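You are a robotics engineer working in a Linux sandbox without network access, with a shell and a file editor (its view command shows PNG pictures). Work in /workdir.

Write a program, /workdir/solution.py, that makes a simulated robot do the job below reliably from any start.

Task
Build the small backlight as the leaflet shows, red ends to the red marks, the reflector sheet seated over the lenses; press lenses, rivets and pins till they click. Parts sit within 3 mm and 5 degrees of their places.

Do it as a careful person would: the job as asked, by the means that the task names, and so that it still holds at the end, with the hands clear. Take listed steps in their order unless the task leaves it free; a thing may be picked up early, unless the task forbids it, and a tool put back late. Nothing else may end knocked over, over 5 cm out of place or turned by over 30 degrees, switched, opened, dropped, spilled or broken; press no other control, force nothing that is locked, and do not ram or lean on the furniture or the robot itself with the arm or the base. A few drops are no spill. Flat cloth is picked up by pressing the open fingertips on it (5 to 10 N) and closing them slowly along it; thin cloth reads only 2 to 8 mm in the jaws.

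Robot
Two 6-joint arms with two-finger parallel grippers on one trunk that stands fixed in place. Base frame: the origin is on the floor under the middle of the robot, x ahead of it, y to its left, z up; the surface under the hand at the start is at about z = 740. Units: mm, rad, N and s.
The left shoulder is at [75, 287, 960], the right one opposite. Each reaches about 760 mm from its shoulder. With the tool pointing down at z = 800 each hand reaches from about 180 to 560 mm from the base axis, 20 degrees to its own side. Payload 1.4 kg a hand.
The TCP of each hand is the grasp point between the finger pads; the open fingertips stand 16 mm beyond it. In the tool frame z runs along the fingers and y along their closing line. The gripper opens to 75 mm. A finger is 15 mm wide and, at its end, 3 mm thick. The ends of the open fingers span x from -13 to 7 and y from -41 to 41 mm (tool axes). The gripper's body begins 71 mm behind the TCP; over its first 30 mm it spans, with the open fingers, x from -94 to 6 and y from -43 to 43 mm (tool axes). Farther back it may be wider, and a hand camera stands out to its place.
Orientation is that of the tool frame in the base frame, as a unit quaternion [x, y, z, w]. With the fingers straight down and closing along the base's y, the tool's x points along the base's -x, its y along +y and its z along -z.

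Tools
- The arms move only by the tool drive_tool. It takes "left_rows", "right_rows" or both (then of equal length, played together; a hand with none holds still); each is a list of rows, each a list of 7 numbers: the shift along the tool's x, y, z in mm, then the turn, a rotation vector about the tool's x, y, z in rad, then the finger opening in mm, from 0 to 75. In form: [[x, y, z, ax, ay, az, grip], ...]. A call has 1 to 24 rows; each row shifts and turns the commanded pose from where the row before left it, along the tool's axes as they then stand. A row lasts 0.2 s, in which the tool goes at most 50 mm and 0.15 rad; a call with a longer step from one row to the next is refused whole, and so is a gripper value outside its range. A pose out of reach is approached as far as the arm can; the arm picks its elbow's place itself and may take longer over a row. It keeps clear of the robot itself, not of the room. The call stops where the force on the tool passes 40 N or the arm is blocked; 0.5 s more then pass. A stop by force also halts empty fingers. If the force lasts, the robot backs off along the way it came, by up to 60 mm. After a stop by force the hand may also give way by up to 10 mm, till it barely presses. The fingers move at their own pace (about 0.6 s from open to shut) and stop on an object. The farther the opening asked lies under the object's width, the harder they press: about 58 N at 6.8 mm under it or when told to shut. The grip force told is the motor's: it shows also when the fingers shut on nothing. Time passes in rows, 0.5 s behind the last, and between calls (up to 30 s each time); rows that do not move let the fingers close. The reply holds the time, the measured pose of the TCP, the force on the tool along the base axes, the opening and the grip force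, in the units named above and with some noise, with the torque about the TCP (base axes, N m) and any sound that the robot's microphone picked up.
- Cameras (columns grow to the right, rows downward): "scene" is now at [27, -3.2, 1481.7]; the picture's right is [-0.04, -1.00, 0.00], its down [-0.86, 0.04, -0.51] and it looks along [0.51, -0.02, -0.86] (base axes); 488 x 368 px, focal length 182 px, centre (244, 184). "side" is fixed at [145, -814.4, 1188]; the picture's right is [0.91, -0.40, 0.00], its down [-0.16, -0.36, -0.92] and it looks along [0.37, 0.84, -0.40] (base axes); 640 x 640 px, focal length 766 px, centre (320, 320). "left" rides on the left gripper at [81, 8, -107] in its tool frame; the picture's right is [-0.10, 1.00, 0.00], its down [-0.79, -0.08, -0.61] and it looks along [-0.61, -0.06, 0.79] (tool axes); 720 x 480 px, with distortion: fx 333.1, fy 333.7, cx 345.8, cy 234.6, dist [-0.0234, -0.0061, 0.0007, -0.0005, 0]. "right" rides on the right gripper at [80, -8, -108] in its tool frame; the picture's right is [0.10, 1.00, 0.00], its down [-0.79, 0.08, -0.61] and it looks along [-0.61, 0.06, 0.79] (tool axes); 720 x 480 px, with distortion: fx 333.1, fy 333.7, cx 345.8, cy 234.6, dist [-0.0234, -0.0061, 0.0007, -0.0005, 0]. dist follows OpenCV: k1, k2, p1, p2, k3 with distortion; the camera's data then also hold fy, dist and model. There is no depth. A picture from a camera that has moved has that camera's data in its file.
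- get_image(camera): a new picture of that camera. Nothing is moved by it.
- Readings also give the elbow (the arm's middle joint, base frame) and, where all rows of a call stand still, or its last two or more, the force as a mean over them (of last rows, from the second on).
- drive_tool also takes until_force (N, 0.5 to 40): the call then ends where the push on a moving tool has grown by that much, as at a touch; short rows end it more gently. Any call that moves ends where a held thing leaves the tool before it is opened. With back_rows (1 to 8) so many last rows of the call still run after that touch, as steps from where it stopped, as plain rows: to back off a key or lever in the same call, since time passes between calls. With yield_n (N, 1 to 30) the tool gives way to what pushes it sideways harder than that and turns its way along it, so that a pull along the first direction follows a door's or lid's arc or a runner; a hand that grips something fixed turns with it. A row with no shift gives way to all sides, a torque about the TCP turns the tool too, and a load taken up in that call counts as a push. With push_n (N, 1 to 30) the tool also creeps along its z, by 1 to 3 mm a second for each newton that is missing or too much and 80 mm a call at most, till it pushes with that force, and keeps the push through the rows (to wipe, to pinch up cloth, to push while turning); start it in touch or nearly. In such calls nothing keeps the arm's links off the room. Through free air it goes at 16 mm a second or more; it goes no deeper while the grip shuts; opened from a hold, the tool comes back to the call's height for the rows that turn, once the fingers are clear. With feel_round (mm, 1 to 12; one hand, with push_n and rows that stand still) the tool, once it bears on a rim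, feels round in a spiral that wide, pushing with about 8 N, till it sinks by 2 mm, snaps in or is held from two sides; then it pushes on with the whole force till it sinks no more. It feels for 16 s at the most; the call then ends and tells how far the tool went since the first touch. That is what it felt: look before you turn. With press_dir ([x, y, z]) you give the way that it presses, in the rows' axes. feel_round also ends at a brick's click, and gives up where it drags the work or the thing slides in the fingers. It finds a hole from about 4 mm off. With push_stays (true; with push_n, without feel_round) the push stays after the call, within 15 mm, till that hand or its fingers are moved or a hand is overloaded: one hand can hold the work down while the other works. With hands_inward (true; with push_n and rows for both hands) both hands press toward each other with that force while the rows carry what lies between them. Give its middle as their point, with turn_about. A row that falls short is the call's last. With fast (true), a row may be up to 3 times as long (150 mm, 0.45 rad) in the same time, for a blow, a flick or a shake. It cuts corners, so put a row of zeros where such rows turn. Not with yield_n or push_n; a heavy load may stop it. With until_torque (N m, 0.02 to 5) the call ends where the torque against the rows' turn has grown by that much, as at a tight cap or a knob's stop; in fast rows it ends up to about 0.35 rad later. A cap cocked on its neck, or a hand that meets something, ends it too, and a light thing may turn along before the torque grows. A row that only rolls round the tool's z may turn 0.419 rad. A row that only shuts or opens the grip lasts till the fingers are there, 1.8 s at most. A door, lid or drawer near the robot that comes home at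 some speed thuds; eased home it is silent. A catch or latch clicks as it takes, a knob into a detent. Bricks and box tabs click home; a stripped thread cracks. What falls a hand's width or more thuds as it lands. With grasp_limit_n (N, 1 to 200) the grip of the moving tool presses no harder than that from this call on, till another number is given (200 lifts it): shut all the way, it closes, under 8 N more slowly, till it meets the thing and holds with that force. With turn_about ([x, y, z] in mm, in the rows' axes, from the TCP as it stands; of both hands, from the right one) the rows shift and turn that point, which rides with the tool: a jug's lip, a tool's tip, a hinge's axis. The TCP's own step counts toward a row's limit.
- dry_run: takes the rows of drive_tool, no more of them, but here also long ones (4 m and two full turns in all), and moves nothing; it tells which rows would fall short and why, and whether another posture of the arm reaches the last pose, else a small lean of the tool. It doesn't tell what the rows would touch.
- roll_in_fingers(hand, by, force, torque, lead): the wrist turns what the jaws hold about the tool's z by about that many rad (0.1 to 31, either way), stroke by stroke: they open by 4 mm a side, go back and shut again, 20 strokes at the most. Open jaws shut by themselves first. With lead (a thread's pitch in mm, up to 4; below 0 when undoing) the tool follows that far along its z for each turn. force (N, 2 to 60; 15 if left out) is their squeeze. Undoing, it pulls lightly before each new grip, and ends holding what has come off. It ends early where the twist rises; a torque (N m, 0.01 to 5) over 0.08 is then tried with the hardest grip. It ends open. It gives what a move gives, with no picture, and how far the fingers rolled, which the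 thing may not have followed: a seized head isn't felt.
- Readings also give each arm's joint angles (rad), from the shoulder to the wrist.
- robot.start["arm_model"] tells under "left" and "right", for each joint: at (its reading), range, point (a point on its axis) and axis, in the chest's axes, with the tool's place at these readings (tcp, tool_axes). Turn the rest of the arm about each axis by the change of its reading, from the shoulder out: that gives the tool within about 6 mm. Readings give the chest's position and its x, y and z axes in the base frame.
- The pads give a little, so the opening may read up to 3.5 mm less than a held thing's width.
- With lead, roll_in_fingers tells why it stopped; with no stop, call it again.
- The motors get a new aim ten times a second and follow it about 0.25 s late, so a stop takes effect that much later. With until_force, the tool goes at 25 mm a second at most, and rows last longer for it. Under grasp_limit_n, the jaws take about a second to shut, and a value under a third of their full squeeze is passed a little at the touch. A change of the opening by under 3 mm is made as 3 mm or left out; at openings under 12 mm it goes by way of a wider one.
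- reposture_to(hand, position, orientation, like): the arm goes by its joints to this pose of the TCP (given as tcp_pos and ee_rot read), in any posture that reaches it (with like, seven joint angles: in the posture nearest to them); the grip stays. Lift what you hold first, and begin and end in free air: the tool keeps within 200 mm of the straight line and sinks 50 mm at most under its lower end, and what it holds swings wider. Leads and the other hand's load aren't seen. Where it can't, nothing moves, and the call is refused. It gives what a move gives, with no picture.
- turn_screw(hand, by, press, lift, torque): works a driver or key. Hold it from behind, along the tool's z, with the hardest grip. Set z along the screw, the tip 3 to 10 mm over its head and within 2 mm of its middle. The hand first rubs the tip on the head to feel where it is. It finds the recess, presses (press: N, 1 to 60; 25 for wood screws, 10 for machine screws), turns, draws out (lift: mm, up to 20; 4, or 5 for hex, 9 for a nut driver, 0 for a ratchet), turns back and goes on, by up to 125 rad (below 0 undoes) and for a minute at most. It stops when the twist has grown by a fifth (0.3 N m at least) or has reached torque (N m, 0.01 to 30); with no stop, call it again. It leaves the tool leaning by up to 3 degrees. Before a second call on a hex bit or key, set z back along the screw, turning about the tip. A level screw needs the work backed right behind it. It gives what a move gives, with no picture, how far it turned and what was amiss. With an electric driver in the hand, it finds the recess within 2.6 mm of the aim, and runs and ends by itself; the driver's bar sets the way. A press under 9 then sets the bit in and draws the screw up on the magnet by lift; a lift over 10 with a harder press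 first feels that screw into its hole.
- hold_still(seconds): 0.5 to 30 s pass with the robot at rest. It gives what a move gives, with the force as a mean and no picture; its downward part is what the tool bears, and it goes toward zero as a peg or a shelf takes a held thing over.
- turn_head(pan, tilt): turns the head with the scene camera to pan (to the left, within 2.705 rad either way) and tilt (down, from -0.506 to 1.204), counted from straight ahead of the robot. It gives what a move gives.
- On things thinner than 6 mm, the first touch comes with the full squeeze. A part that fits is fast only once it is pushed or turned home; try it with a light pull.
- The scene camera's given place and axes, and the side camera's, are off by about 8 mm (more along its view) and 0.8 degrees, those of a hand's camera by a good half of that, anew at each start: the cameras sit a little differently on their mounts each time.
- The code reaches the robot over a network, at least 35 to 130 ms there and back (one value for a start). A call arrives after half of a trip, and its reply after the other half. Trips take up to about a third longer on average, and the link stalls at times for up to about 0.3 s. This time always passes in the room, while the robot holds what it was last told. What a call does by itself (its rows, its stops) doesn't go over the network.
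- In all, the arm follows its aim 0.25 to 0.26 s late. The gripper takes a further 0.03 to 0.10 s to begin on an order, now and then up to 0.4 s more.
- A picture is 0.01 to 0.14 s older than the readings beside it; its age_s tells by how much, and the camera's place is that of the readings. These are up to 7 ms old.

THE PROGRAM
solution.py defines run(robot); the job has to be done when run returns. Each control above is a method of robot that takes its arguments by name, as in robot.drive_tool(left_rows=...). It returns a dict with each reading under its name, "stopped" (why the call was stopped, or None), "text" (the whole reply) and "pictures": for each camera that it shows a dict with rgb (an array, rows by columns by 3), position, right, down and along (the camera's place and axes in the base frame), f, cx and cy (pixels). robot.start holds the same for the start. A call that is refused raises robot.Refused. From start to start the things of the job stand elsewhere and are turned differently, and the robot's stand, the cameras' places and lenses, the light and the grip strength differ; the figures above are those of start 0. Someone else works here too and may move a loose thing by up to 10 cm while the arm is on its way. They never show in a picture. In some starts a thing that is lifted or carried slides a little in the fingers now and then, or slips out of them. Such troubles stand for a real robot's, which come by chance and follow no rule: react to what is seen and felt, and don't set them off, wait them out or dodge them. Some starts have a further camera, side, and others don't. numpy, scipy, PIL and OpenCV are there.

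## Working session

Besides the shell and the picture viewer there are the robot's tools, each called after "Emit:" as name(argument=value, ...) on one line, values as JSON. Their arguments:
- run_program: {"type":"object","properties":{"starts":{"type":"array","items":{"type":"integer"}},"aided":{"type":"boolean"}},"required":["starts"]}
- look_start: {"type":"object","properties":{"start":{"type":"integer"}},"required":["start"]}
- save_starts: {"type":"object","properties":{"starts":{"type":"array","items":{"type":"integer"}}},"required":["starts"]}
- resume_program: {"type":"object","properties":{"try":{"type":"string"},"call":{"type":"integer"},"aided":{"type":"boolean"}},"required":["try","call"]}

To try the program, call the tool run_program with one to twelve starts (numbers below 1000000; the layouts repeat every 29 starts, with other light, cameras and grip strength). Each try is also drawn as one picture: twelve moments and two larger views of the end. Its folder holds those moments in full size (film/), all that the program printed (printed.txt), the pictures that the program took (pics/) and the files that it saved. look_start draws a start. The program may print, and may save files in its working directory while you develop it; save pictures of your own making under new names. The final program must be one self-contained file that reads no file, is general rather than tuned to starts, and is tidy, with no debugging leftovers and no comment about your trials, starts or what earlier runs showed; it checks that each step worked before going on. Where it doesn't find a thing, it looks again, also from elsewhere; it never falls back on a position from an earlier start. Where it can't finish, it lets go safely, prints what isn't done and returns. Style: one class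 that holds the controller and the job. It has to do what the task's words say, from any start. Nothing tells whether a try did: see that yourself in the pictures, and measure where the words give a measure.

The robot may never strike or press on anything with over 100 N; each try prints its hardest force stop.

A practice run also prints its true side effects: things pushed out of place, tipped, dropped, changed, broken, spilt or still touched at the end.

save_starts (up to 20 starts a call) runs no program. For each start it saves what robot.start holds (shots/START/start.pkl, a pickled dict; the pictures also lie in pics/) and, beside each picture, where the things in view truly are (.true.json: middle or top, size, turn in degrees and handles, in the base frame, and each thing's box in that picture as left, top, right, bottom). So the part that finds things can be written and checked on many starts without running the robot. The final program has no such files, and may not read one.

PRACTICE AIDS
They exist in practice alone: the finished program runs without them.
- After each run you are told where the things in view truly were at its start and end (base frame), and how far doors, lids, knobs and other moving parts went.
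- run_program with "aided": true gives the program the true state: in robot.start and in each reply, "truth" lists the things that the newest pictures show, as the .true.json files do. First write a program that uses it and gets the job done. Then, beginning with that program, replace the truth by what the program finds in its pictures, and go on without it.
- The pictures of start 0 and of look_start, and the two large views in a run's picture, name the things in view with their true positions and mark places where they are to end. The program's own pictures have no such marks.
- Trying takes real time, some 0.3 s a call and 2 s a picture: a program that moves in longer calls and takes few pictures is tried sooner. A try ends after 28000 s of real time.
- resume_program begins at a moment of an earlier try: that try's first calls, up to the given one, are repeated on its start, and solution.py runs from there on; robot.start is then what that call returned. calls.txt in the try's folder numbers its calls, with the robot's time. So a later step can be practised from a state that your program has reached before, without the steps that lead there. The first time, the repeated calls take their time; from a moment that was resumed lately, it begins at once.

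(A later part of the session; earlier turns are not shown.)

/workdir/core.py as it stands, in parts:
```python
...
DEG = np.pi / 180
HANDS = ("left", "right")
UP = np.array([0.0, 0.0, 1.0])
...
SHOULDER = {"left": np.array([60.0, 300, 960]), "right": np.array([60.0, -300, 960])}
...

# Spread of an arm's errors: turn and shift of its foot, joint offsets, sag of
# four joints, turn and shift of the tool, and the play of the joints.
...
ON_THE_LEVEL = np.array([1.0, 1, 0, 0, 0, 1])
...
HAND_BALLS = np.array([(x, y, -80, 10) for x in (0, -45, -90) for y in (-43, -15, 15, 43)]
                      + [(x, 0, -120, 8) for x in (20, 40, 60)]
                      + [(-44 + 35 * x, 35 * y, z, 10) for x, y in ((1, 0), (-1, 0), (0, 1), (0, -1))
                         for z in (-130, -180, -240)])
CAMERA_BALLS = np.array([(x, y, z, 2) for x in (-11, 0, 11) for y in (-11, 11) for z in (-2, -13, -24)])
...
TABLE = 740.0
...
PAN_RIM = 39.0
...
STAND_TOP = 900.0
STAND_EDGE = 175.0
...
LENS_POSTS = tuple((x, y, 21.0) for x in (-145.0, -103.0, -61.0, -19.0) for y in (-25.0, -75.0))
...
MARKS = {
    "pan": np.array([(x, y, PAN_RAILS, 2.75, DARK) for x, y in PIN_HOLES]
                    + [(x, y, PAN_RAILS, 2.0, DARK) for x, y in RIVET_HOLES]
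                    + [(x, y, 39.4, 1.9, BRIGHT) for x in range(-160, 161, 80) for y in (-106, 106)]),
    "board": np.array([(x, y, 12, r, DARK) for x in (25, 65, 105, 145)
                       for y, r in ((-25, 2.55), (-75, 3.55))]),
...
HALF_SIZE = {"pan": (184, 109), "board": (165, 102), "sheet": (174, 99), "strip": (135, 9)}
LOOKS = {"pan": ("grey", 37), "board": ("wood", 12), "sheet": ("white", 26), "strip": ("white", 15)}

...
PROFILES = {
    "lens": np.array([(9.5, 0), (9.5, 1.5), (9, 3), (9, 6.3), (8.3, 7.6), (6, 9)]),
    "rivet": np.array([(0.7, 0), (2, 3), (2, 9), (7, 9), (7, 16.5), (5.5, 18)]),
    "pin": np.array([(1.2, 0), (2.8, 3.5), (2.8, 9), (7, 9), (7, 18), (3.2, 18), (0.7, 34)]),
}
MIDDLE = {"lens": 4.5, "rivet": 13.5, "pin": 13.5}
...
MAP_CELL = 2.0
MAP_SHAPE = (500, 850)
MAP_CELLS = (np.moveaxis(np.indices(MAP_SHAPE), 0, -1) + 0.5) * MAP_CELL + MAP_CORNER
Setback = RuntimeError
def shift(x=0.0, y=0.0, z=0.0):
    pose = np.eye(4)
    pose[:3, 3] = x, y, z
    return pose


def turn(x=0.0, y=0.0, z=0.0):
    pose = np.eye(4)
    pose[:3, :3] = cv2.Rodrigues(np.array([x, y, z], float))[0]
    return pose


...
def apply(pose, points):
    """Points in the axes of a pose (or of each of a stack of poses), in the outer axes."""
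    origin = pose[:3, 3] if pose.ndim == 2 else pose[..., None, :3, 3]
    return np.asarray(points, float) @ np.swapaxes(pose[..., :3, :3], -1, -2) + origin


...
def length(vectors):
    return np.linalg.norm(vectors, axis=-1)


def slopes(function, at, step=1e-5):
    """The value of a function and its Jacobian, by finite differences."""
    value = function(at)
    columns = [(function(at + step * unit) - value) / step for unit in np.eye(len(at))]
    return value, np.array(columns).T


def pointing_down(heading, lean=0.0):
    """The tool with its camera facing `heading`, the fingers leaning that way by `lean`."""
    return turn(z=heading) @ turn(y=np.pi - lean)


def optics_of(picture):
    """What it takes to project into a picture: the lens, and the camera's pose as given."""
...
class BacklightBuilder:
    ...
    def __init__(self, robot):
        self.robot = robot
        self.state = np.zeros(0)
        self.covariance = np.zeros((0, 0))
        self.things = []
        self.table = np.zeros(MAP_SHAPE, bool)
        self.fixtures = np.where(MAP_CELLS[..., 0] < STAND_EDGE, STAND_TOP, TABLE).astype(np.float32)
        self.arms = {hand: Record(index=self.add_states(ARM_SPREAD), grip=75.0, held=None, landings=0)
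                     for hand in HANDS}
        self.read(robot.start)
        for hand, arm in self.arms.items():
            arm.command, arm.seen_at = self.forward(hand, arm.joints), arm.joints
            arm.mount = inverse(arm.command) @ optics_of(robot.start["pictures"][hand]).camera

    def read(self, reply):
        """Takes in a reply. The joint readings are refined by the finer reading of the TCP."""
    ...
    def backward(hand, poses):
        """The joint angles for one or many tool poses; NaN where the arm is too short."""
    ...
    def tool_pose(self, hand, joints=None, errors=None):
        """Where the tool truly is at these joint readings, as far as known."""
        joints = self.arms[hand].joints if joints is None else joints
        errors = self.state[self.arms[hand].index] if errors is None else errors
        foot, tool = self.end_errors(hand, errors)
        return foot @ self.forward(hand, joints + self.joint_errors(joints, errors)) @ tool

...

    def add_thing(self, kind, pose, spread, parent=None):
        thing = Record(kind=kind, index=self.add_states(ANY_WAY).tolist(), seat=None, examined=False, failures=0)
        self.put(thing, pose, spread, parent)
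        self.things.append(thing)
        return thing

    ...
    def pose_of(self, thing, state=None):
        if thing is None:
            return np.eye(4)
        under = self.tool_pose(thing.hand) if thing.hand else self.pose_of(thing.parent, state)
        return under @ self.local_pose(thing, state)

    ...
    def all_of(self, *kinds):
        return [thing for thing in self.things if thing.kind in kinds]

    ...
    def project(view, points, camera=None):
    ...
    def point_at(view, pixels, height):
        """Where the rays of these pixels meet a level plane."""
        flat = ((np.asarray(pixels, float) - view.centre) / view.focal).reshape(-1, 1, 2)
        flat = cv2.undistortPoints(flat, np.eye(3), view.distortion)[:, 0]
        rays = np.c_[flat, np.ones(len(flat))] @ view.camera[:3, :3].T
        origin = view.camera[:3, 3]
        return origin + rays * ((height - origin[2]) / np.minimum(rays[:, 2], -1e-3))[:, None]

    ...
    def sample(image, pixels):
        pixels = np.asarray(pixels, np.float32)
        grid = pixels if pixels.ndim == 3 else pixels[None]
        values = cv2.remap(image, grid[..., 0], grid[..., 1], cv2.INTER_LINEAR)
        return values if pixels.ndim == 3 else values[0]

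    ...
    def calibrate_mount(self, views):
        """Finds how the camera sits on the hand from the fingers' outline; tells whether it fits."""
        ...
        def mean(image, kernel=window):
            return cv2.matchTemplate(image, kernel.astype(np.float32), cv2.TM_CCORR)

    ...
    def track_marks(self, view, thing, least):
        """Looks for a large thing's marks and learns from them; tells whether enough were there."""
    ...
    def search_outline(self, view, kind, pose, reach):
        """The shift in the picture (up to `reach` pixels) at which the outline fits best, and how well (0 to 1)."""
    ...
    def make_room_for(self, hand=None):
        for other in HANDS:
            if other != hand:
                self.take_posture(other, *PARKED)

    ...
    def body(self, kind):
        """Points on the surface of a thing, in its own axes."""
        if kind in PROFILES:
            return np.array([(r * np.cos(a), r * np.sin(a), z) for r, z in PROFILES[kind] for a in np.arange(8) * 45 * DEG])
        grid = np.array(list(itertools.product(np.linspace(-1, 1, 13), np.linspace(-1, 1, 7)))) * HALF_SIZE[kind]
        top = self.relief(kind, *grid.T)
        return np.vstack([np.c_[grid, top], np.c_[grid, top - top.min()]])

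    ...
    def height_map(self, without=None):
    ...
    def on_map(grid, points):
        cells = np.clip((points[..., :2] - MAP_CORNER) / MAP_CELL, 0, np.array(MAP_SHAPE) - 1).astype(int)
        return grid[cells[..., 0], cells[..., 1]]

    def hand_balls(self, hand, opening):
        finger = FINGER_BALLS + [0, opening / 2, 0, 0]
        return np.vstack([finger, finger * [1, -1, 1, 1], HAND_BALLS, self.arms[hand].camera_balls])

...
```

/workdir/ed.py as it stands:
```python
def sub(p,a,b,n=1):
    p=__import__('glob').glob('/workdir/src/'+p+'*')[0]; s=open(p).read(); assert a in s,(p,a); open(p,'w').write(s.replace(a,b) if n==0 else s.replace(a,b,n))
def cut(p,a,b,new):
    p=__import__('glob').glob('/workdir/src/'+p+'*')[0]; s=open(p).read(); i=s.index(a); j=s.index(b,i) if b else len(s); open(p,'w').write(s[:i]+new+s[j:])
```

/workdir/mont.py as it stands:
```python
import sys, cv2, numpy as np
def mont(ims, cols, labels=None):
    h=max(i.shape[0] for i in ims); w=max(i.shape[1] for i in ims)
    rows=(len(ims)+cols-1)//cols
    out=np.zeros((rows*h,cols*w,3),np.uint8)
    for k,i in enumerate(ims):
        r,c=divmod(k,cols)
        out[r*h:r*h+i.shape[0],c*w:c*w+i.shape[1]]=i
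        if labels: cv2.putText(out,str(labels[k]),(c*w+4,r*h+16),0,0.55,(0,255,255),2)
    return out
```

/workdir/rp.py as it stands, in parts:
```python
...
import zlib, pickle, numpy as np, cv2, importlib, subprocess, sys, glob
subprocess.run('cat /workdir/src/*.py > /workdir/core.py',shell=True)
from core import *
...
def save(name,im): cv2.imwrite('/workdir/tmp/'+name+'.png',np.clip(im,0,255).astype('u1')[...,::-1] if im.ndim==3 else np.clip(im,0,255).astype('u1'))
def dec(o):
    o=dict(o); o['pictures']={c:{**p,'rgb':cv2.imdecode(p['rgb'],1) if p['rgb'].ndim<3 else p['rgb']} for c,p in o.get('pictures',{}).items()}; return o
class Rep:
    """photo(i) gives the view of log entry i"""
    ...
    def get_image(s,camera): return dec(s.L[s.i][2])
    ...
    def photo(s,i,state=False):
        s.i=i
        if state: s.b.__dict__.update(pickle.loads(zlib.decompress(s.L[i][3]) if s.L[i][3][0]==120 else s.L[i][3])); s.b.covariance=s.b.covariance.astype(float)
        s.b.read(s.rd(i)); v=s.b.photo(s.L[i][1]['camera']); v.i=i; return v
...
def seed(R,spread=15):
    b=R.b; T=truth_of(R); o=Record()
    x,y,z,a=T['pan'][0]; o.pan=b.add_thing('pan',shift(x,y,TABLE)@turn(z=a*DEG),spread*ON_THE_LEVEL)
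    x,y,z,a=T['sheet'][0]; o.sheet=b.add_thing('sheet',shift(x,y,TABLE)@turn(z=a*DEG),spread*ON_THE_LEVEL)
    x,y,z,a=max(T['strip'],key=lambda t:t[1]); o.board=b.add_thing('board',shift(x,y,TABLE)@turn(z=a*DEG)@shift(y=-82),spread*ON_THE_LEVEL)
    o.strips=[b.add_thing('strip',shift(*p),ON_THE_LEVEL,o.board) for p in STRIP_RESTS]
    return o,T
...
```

```bash
cd /workdir && python3 - <<'E'
from ed import *
cut('00',"# Spread of an arm's errors",'PLAY =','''# An arm's errors, their usual size and their spread: turn and shift of its foot, joint
# offsets, sag of four joints, turn and shift of the tool, and the play of the joints.
ARM_USUAL = np.r_[0, -1.2, 0, 0, 0, 0, 0, 0.9, 0.3, 0, 0, 0, 0.3, 0, 0.5, 0.4, np.zeros(12)] * DEG
ARM_SPREAD = np.r_[[0.5 * DEG] * 3, 14, 14, 10, np.array([1, 1, 1, 4, 3, 3]) * DEG,
                   np.array([0.25, 0.25, 0.3, 0.6]) * DEG, [0.4 * DEG] * 3, [0.6] * 3,
                   np.array([0.1, 0.04, 0.04, 0.08, 0.08, 0.12]) * DEG]
''')
sub('00','''pictures"][hand]).camera
''','''pictures"][hand]).camera
            self.anchor(hand)
''')
sub('00','        self.table = np.zeros','        self.head_error = np.eye(4)\n        self.table = np.zeros')
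sub('20','    def add_thing','''    def anchor(self, hand):
        """Starts an arm's errors off: they nearly cancel at the table in front of its shoulder."""
        index, place = self.arms[hand].index, SHOULDER[hand] + [240, 0, -180]
        joints = self.backward(hand, shift(*place) @ pointing_down(0))
        tcp, jacobian = slopes(lambda errors: self.tool_pose(hand, joints, errors)[:3, 3], ARM_USUAL)
        cross = ARM_SPREAD[:, None] ** 2 * jacobian.T
        gain = cross @ inverse(jacobian @ cross + 2.5 ** 2 * np.eye(3))
        self.state[index] = ARM_USUAL + gain @ (place - tcp)
        self.covariance[np.ix_(index, index)] -= gain @ cross.T

    def add_thing''')
sub('45','''        return np.vstack([finger, finger * [1, -1, 1, 1], HAND_BALLS, self.arms[hand].camera_balls])''','''        camera = np.c_[apply(self.arms[hand].mount, CAMERA_BALLS[:, :3]), CAMERA_BALLS[:, 3]]
        return np.vstack([finger, finger * [1, -1, 1, 1], HAND_BALLS, camera])''')
sub('00','LOOKS = {"pan": ("grey", 37), "board": ("wood", 12), "sheet": ("white", 26), "strip": ("white", 15)}','''
# How they look from afar: their material, the height of their rim, and the cells that gaps in them span.
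LOOKS = {"pan": ("grey", 37, 1), "board": ("wood", 12, 17), "sheet": ("white", 26, 1), "strip": ("white", 15, 1)}''')
E
cat > src/50_find.py <<'E'
    # ----------------------------------------------- finding the large things

    def top_view(self, view, image, height):
        """An image of a view drawn on the map, as if all in it lay at this height."""
        return self.sample(image, self.project(view, np.dstack([MAP_CELLS, np.full(MAP_SHAPE, height)])))

    @staticmethod
    def materials(view):
        """For each material, an image that is 1 where the picture has its colour."""
        red, green, blue = np.moveaxis(np.log(cv2.GaussianBlur(view.rgb, (0, 0), 0.7) + 10), -1, 0)
        table = (green - red > 0.1) & (green - blue > 0.08)
        light = green - (np.median(green[table]) if table.mean() > 0.01 else 4.8)
        plain = (np.abs(red - blue - 0.06) < 0.25) & ~table
        found = {"table": table, "white": plain & (light > 0.45), "grey": plain & (light <= 0.45),
                 "black": plain & (light < -0.25), "pale": plain & (light > 0.1),
                 "wood": (red - green > 0.05) & (green - blue > 0.22),
                 "red": np.clip(5 * (red - green - np.abs(green - blue) - 0.12), 0, 1)}
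        return {name: mask.astype(np.float32) for name, mask in found.items()}

    def cover(self, view, things, margin):
        """1 where the picture shows one of these things or is within `margin` pixels of one."""
        covered = np.zeros(view.rgb.shape[:2], np.float32)
        for thing in things:
            points = apply(self.pose_of(thing), self.body(thing.kind))
            points = points[apply(inverse(view.camera), points)[:, 2] > 20]
            if len(points):
                cv2.fillConvexPoly(covered, cv2.convexHull(self.project(view, points).round().astype(np.int32)), 1)
        return ndimage.maximum_filter(covered, 2 * margin + 1)

    def overview(self):
        """The head's picture of the table, with both arms out of the way."""
        self.make_room_for(None)
        view = optics_of(self.robot.get_image(camera="scene")["pictures"]["scene"])
        view.camera = self.head_error @ view.camera
        green = ndimage.binary_opening(self.top_view(view, self.materials(view)["table"], TABLE) > 0.5, iterations=8)
        if not green.any():
            raise Setback("the table is not in sight")
        hull = cv2.convexHull(np.argwhere(green)[:, ::-1].astype(np.int32))
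        self.table = cv2.fillConvexPoly(np.zeros(MAP_SHAPE, np.uint8), hull, 1) > 0
        return view

    def map_fixtures(self, view):
        """Whatever else hides the table, as the leaflet does, is taken to stand tall."""
        explained = self.materials(view)["table"] + self.cover(view, self.things, 4)
        hidden = ndimage.binary_opening(self.table & (self.top_view(view, explained, TABLE) < 0.5), np.ones((25, 25)))
        rise = np.minimum(3 * MAP_CELL * ndimage.distance_transform_edt(hidden), 280)
        self.fixtures = np.where(MAP_CELLS[..., 0] < STAND_EDGE, STAND_TOP, TABLE + rise).astype(np.float32)

    def locate(self, view, kind):
        """Rough poses that a large thing may have in the overview, the likeliest first; its red end is at -x."""
        material, height, gaps = LOOKS[kind]
        materials = self.materials(view)
        fill, red = (self.top_view(view, materials[name], TABLE + height) for name in (material, "red"))
        fill = ndimage.uniform_filter(ndimage.grey_closing(np.maximum(fill, red), gaps), 3)[::2, ::2]
        offsets = np.moveaxis(np.mgrid[-58:59, -58:59], 0, -1) * 2 * MAP_CELL
        headings, merits = np.arange(0, 180, 2) * DEG, []
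        for heading in headings:
            outside = (np.abs(offsets @ turn(z=heading)[:2, :2]) - HALF_SIZE[kind]).max(-1)
            inner, ring = outside < 0, (outside >= 0) & (outside < 16)
            merits.append(cv2.filter2D(fill, -1, inner / inner.sum() - ring / ring.sum()) * self.table[::2, ::2])
        merits, poses = np.array(merits), []
        while merits.max() > 0.35 and len(poses) < 3:
            k, row, column = np.unravel_index(merits.argmax(), merits.shape)
            pose = shift(*MAP_CELLS[2 * row, 2 * column], TABLE) @ turn(z=headings[k])
            local = (MAP_CELLS - pose[:2, 3]) @ pose[:2, :2]
            near = np.all(np.abs(local) < np.add(HALF_SIZE[kind], 8), -1)
            poses.append(pose @ turn(z=np.pi * (np.sum(red * near * local[..., 0]) > 0)))
            merits[:, near[::2, ::2]] = 0
        return poses

    # ------------------------------------------------ finding the round parts

    @staticmethod
    def postures(kind):
        """The ways in which a round part can rest on level ground, with its middle over the origin."""
        tilts = {"lens": (), "pin": (90,), "rivet": (55, 90)}[kind]
        turns = [np.eye(4)] + [turn(z=a * DEG) @ turn(y=tilt * DEG) for tilt in tilts for a in range(0, 360, 15)]
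        poses = [way @ shift(z=-MIDDLE[kind]) for way in turns + [turn(y=np.pi)] * (kind == "rivet")]
        section = np.insert(PROFILES[kind], 1, 0, axis=1)
        return [shift(z=-apply(pose, section)[:, 2].min()) @ pose for pose in poses]

    def blobs(self, view, allowed):
        """The small spots that stand out from their ground: pixel, and whether it is black."""
        materials = self.materials(view)
        layers = np.dstack([view.free * allowed, materials["black"], materials["pale"]])
        allowed, black, pale = np.moveaxis(cv2.blur(self.top_view(view, layers, TABLE + 12), (4, 4)), -1, 0)
        colour = self.top_view(view, view.rgb, TABLE + 12).astype(np.uint8)
        contrast = np.log(colour + np.float32(10)) - np.log(cv2.medianBlur(colour, 23) + np.float32(10))
        contrast = cv2.GaussianBlur(contrast[..., 1:].mean(2), (0, 0), 2)
        merit = np.abs(contrast) * (allowed > 0.9) * (np.maximum(black * (contrast < 0), pale) > 0.5)
        cells = np.argwhere((merit > 0.13) & (merit == ndimage.maximum_filter(merit, 9)) & self.table)
        return [(self.project(view, np.r_[MAP_CELLS[row, column], TABLE + 12]), black[row, column] > 0.5)
                for row, column in cells]

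    def point_on(self, view, pixel, heights, above):
        """Where a pixel's ray comes down to `above` the ground, and how high the ground is there."""
        levels = np.arange(TABLE + PAN_RIM, TABLE - 0.5, -1)
        points = self.point_at(view, np.tile(pixel, (len(levels), 1)), levels + above)
        first = np.argmax(self.on_map(heights, points) >= levels - 0.5)
        return np.r_[points[first, :2], levels[first]]

    def best_posture(self, views, kinds, foot):
        """Which part in which posture looks most like what stands at a point of the ground."""
        offers = []
        for kind in kinds:
            for number, posture in enumerate(self.postures(kind)):
                pose = shift(*foot) @ posture
                fits = [self.search_outline(view, kind, pose, 9 * view.focal[0] / length(foot - view.camera[:3, 3]))
                        for view in views]
                middle = apply(pose, MIDDLE[kind] * UP)
                seen = self.point_at(views[0], self.project(views[0], middle) + fits[0][0], middle[2])[0]
                offers.append(Record(kind=kind, pose=shift(*seen - middle) @ pose, number=number,
                                     merit=np.mean([merit for _, merit in fits]) + 0.04 * (number == 0)))
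        return max(offers, key=lambda offer: offer.merit)

E
cat > tmp/a.py <<'E'
import sys,time; sys.path.insert(0,'/workdir')
from rp import *
ims=[];labs=[]
for k in map(int,sys.argv[1:]):
    R=Rep(f'011_start{k}'); b=R.b; b.make_room_for=lambda h:0
    for h in HANDS:
        v=optics_of(R.start['pictures'][h]); v.hand=h; v.opening=75; b.calibrate_mount([v])
    o,T=seed(R,10); t0=time.time(); R.i=3; v=b.overview()
    print([(kind,[(p[:2,3],round(np.degrees(np.arctan2(p[1,0],p[0,0])))) for p in b.locate(v,kind)][:1]) for kind in ('pan','board')],T['pan'])
    b.head_error=shift(*(b.pose_of(o.pan)-b.locate(v,'pan')[0])[:2,3]); v=b.overview(); b.map_fixtures(v)
    L=[b.add_thing('lens',shift(*p),.2*ON_THE_LEVEL,o.board) for p in LENS_POSTS]
    for i in R.pics[::-1]:
        v=R.photo(i)
        for t in b.all_of(*MARKS): b.track_marks(v,t,4)
    H=b.height_map(); out=[]
    for i in R.pics:
        v=R.photo(i)
        for t in b.all_of(*MARKS): b.track_marks(v,t,4)
        t0=time.time()
        for px,black in b.blobs(v,1-b.cover(v,[t for t in b.things if t.kind!='board'],3)):
            f=b.point_on(v,px,H,12)
            if b.on_map(b.fixtures,b.point_at(v,px,TABLE+12)[0])>TABLE or length(f-v.camera[:3,3])>620: continue
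            c=b.best_posture([v],['rivet'] if black else ['pin','lens'],f)
            out.append((c.merit,cv2.resize(cv2.getRectSubPix(v.rgb.astype('u1'),(48,48),tuple(px))[::-1,::-1],(96,96)),f'{c.kind[0]}{c.number} {c.merit:.2f}',apply(c.pose,13.5*UP)))
    print(time.time()-t0)
    for m,im,l,p in sorted(out,key=lambda o:-o[0]): cv2.putText(im,'%d,%d'%tuple(p[:2]),(2,92),0,.45,(255,255,0)); ims.append(im); labs.append(l)
save('a',mont(ims,16,labs))
E
python3 tmp/a.py 7 15 16
```

```text
[('pan', [(array([539., 271.]), -90)]), ('board', [(array([511., -69.]), 0)])] [(523.0, 289.0, 759.0, -89.0)]
0.5525929927825928
[('pan', [(array([471., 119.]), -90)]), ('board', [(array([ 435., -197.]), -4)])] [(484.0, 127.0, 759.0, -90.0)]
1.9479286670684814
[('pan', [(array([475.,  99.]), -88)]), ('board', [(array([ 447., -245.]), 0)])] [(473.0, 83.0, 759.0, -89.0)]
2.256941080093384
```

View /workdir/tmp/a.png

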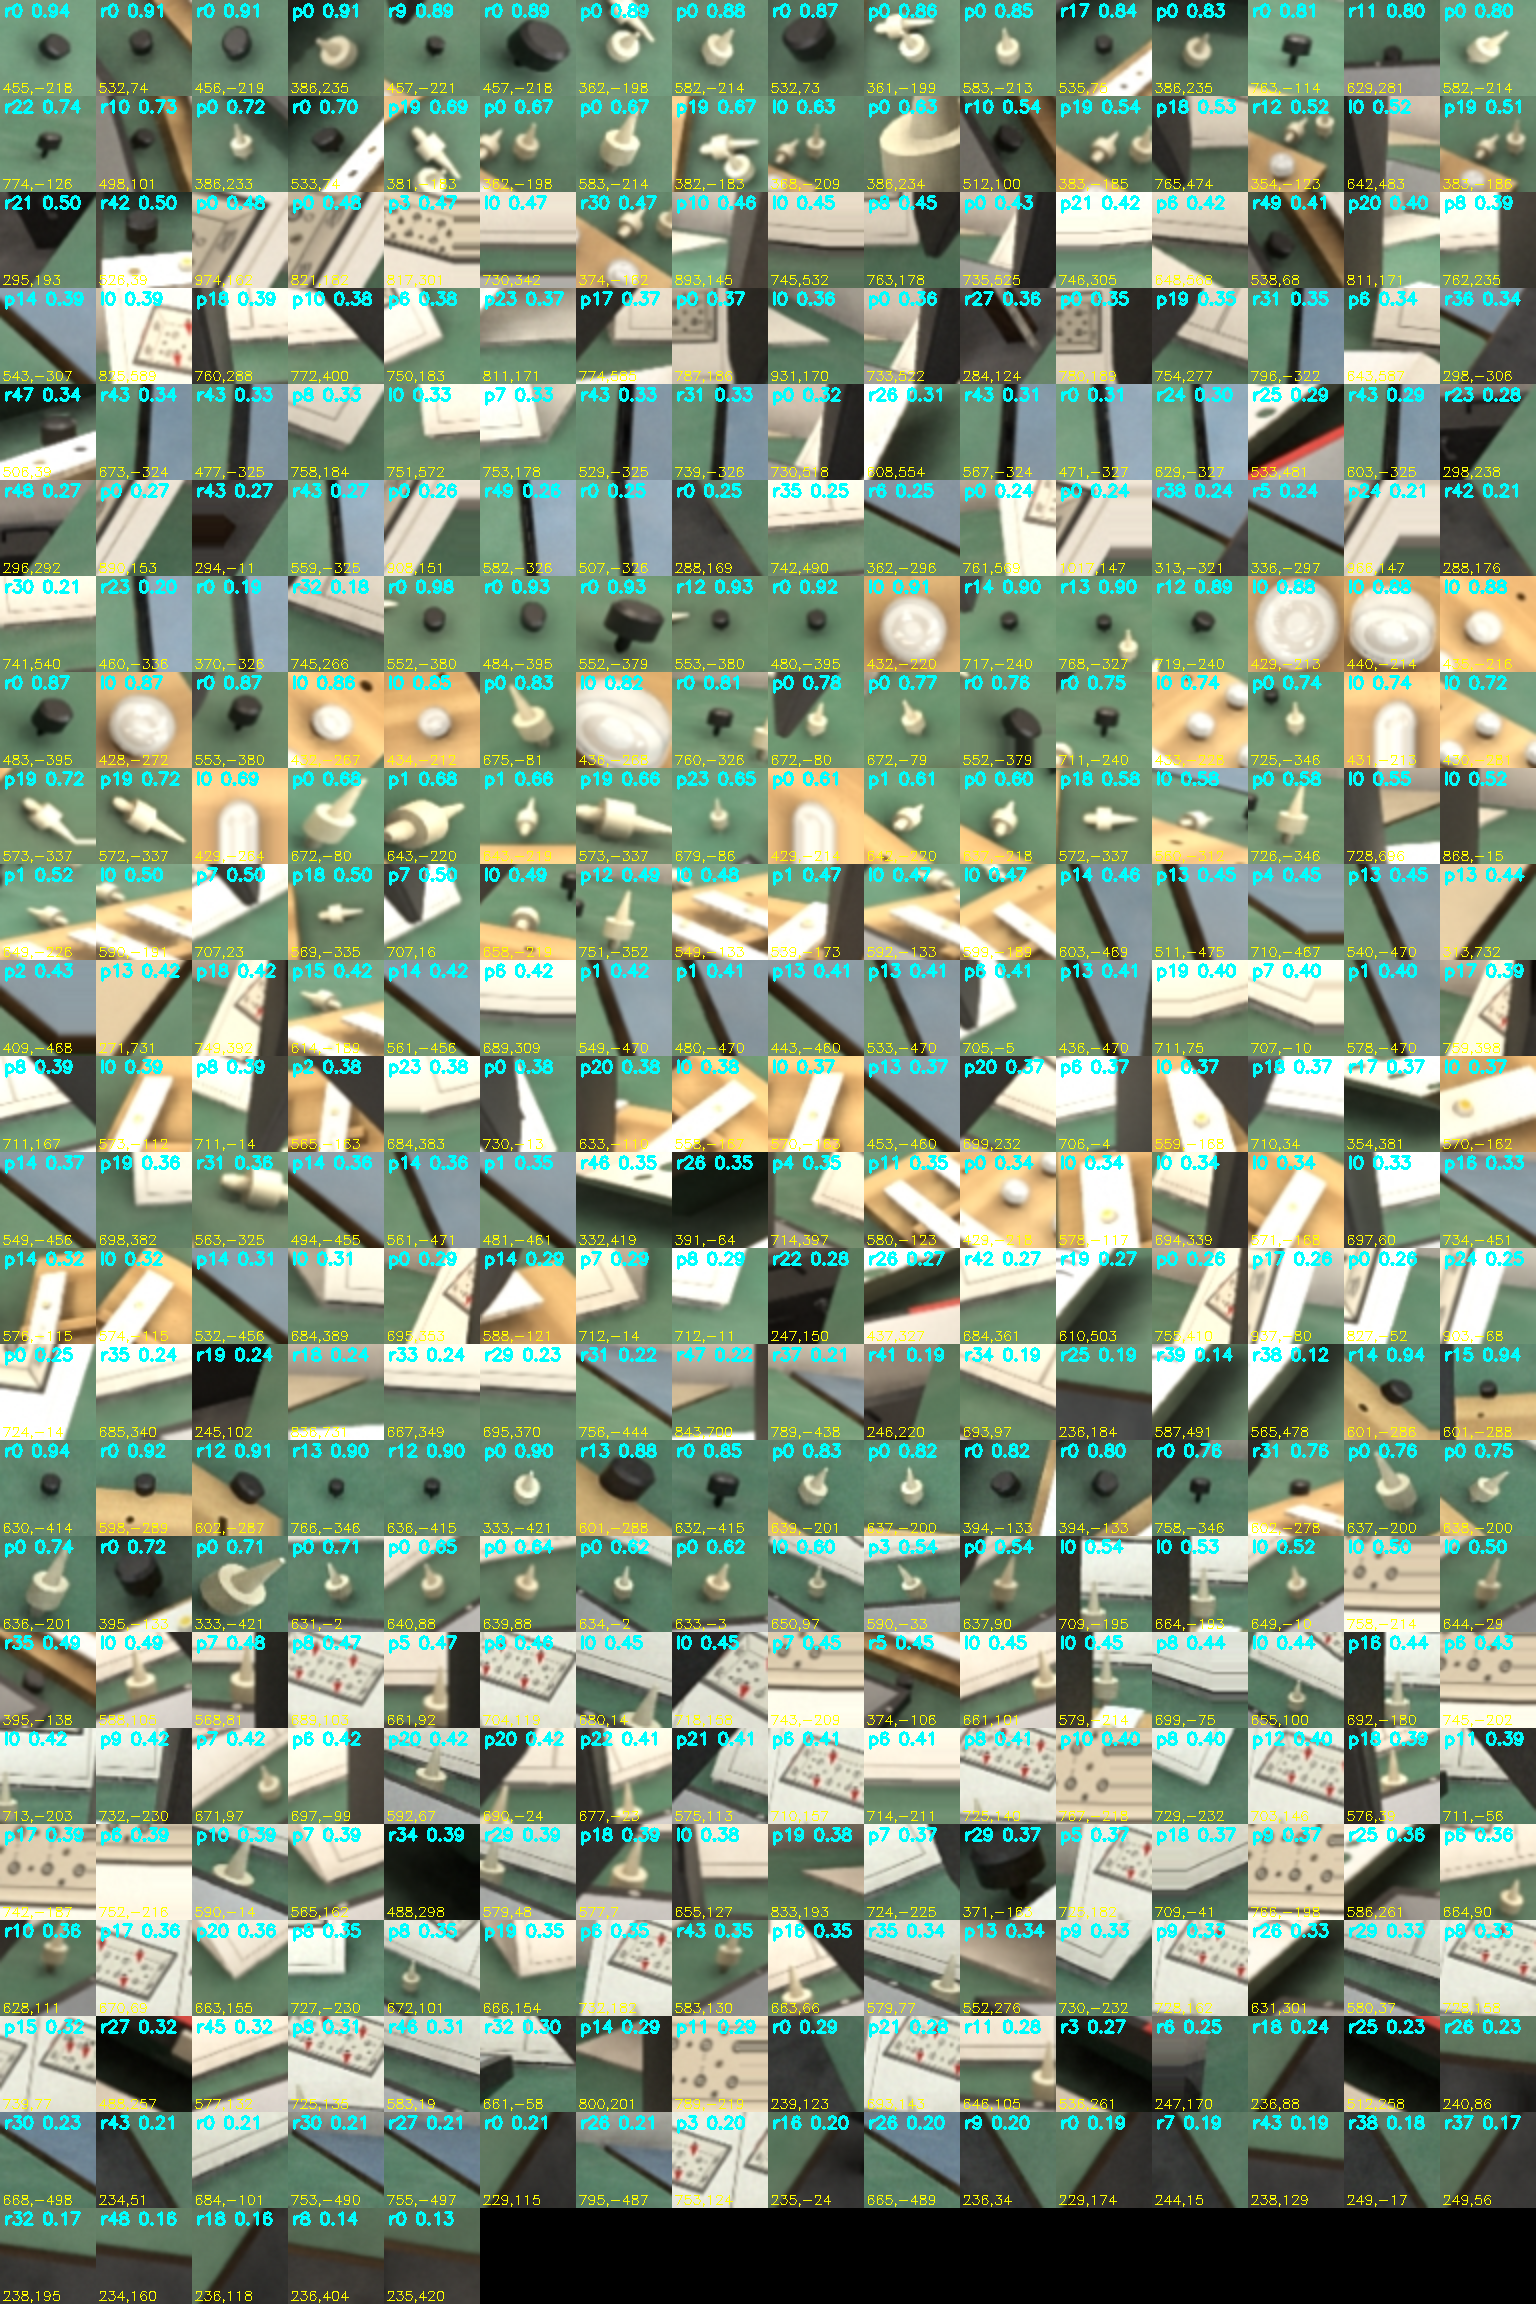

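```bash
cd /workdir && cat > tmp/a.py <<'E'
import sys,time; sys.path.insert(0,'/workdir')
from rp import *
R=Rep('011_start2'); b=R.b
for h in HANDS:
    v=optics_of(R.start['pictures'][h]); v.hand=h; v.opening=75; b.calibrate_mount([v])
o,T=seed(R,1); ims=[]
for i in R.pics:
    v=R.photo(i)
    for t in b.all_of(*MARKS): b.track_marks(v,t,4)
    if i in (28,32):
        Y,X=np.mgrid[110:-110:-.5,-180:180:.5]
        im=b.sample(v.rgb,b.project(v,apply(b.pose_of(o.board),np.dstack([X,Y,0*X+22])))).astype('u1').copy()
        for x in range(-160,161,20): cv2.line(im,((x+180)*2,200),((x+180)*2,230),(255,0,0)); cv2.putText(im,str(x),((x+180)*2-12,242),0,.35,(0,0,255))
        for y in range(-100,101,20): cv2.line(im,(170,(110-y)*2),(200,(110-y)*2),(255,0,0)); cv2.putText(im,str(y),(145,(110-y)*2+4),0,.35,(0,0,255))
        ims.append(im)
save('a',mont(ims,2))
E
python3 tmp/a.py
```

```text
(no output)
```

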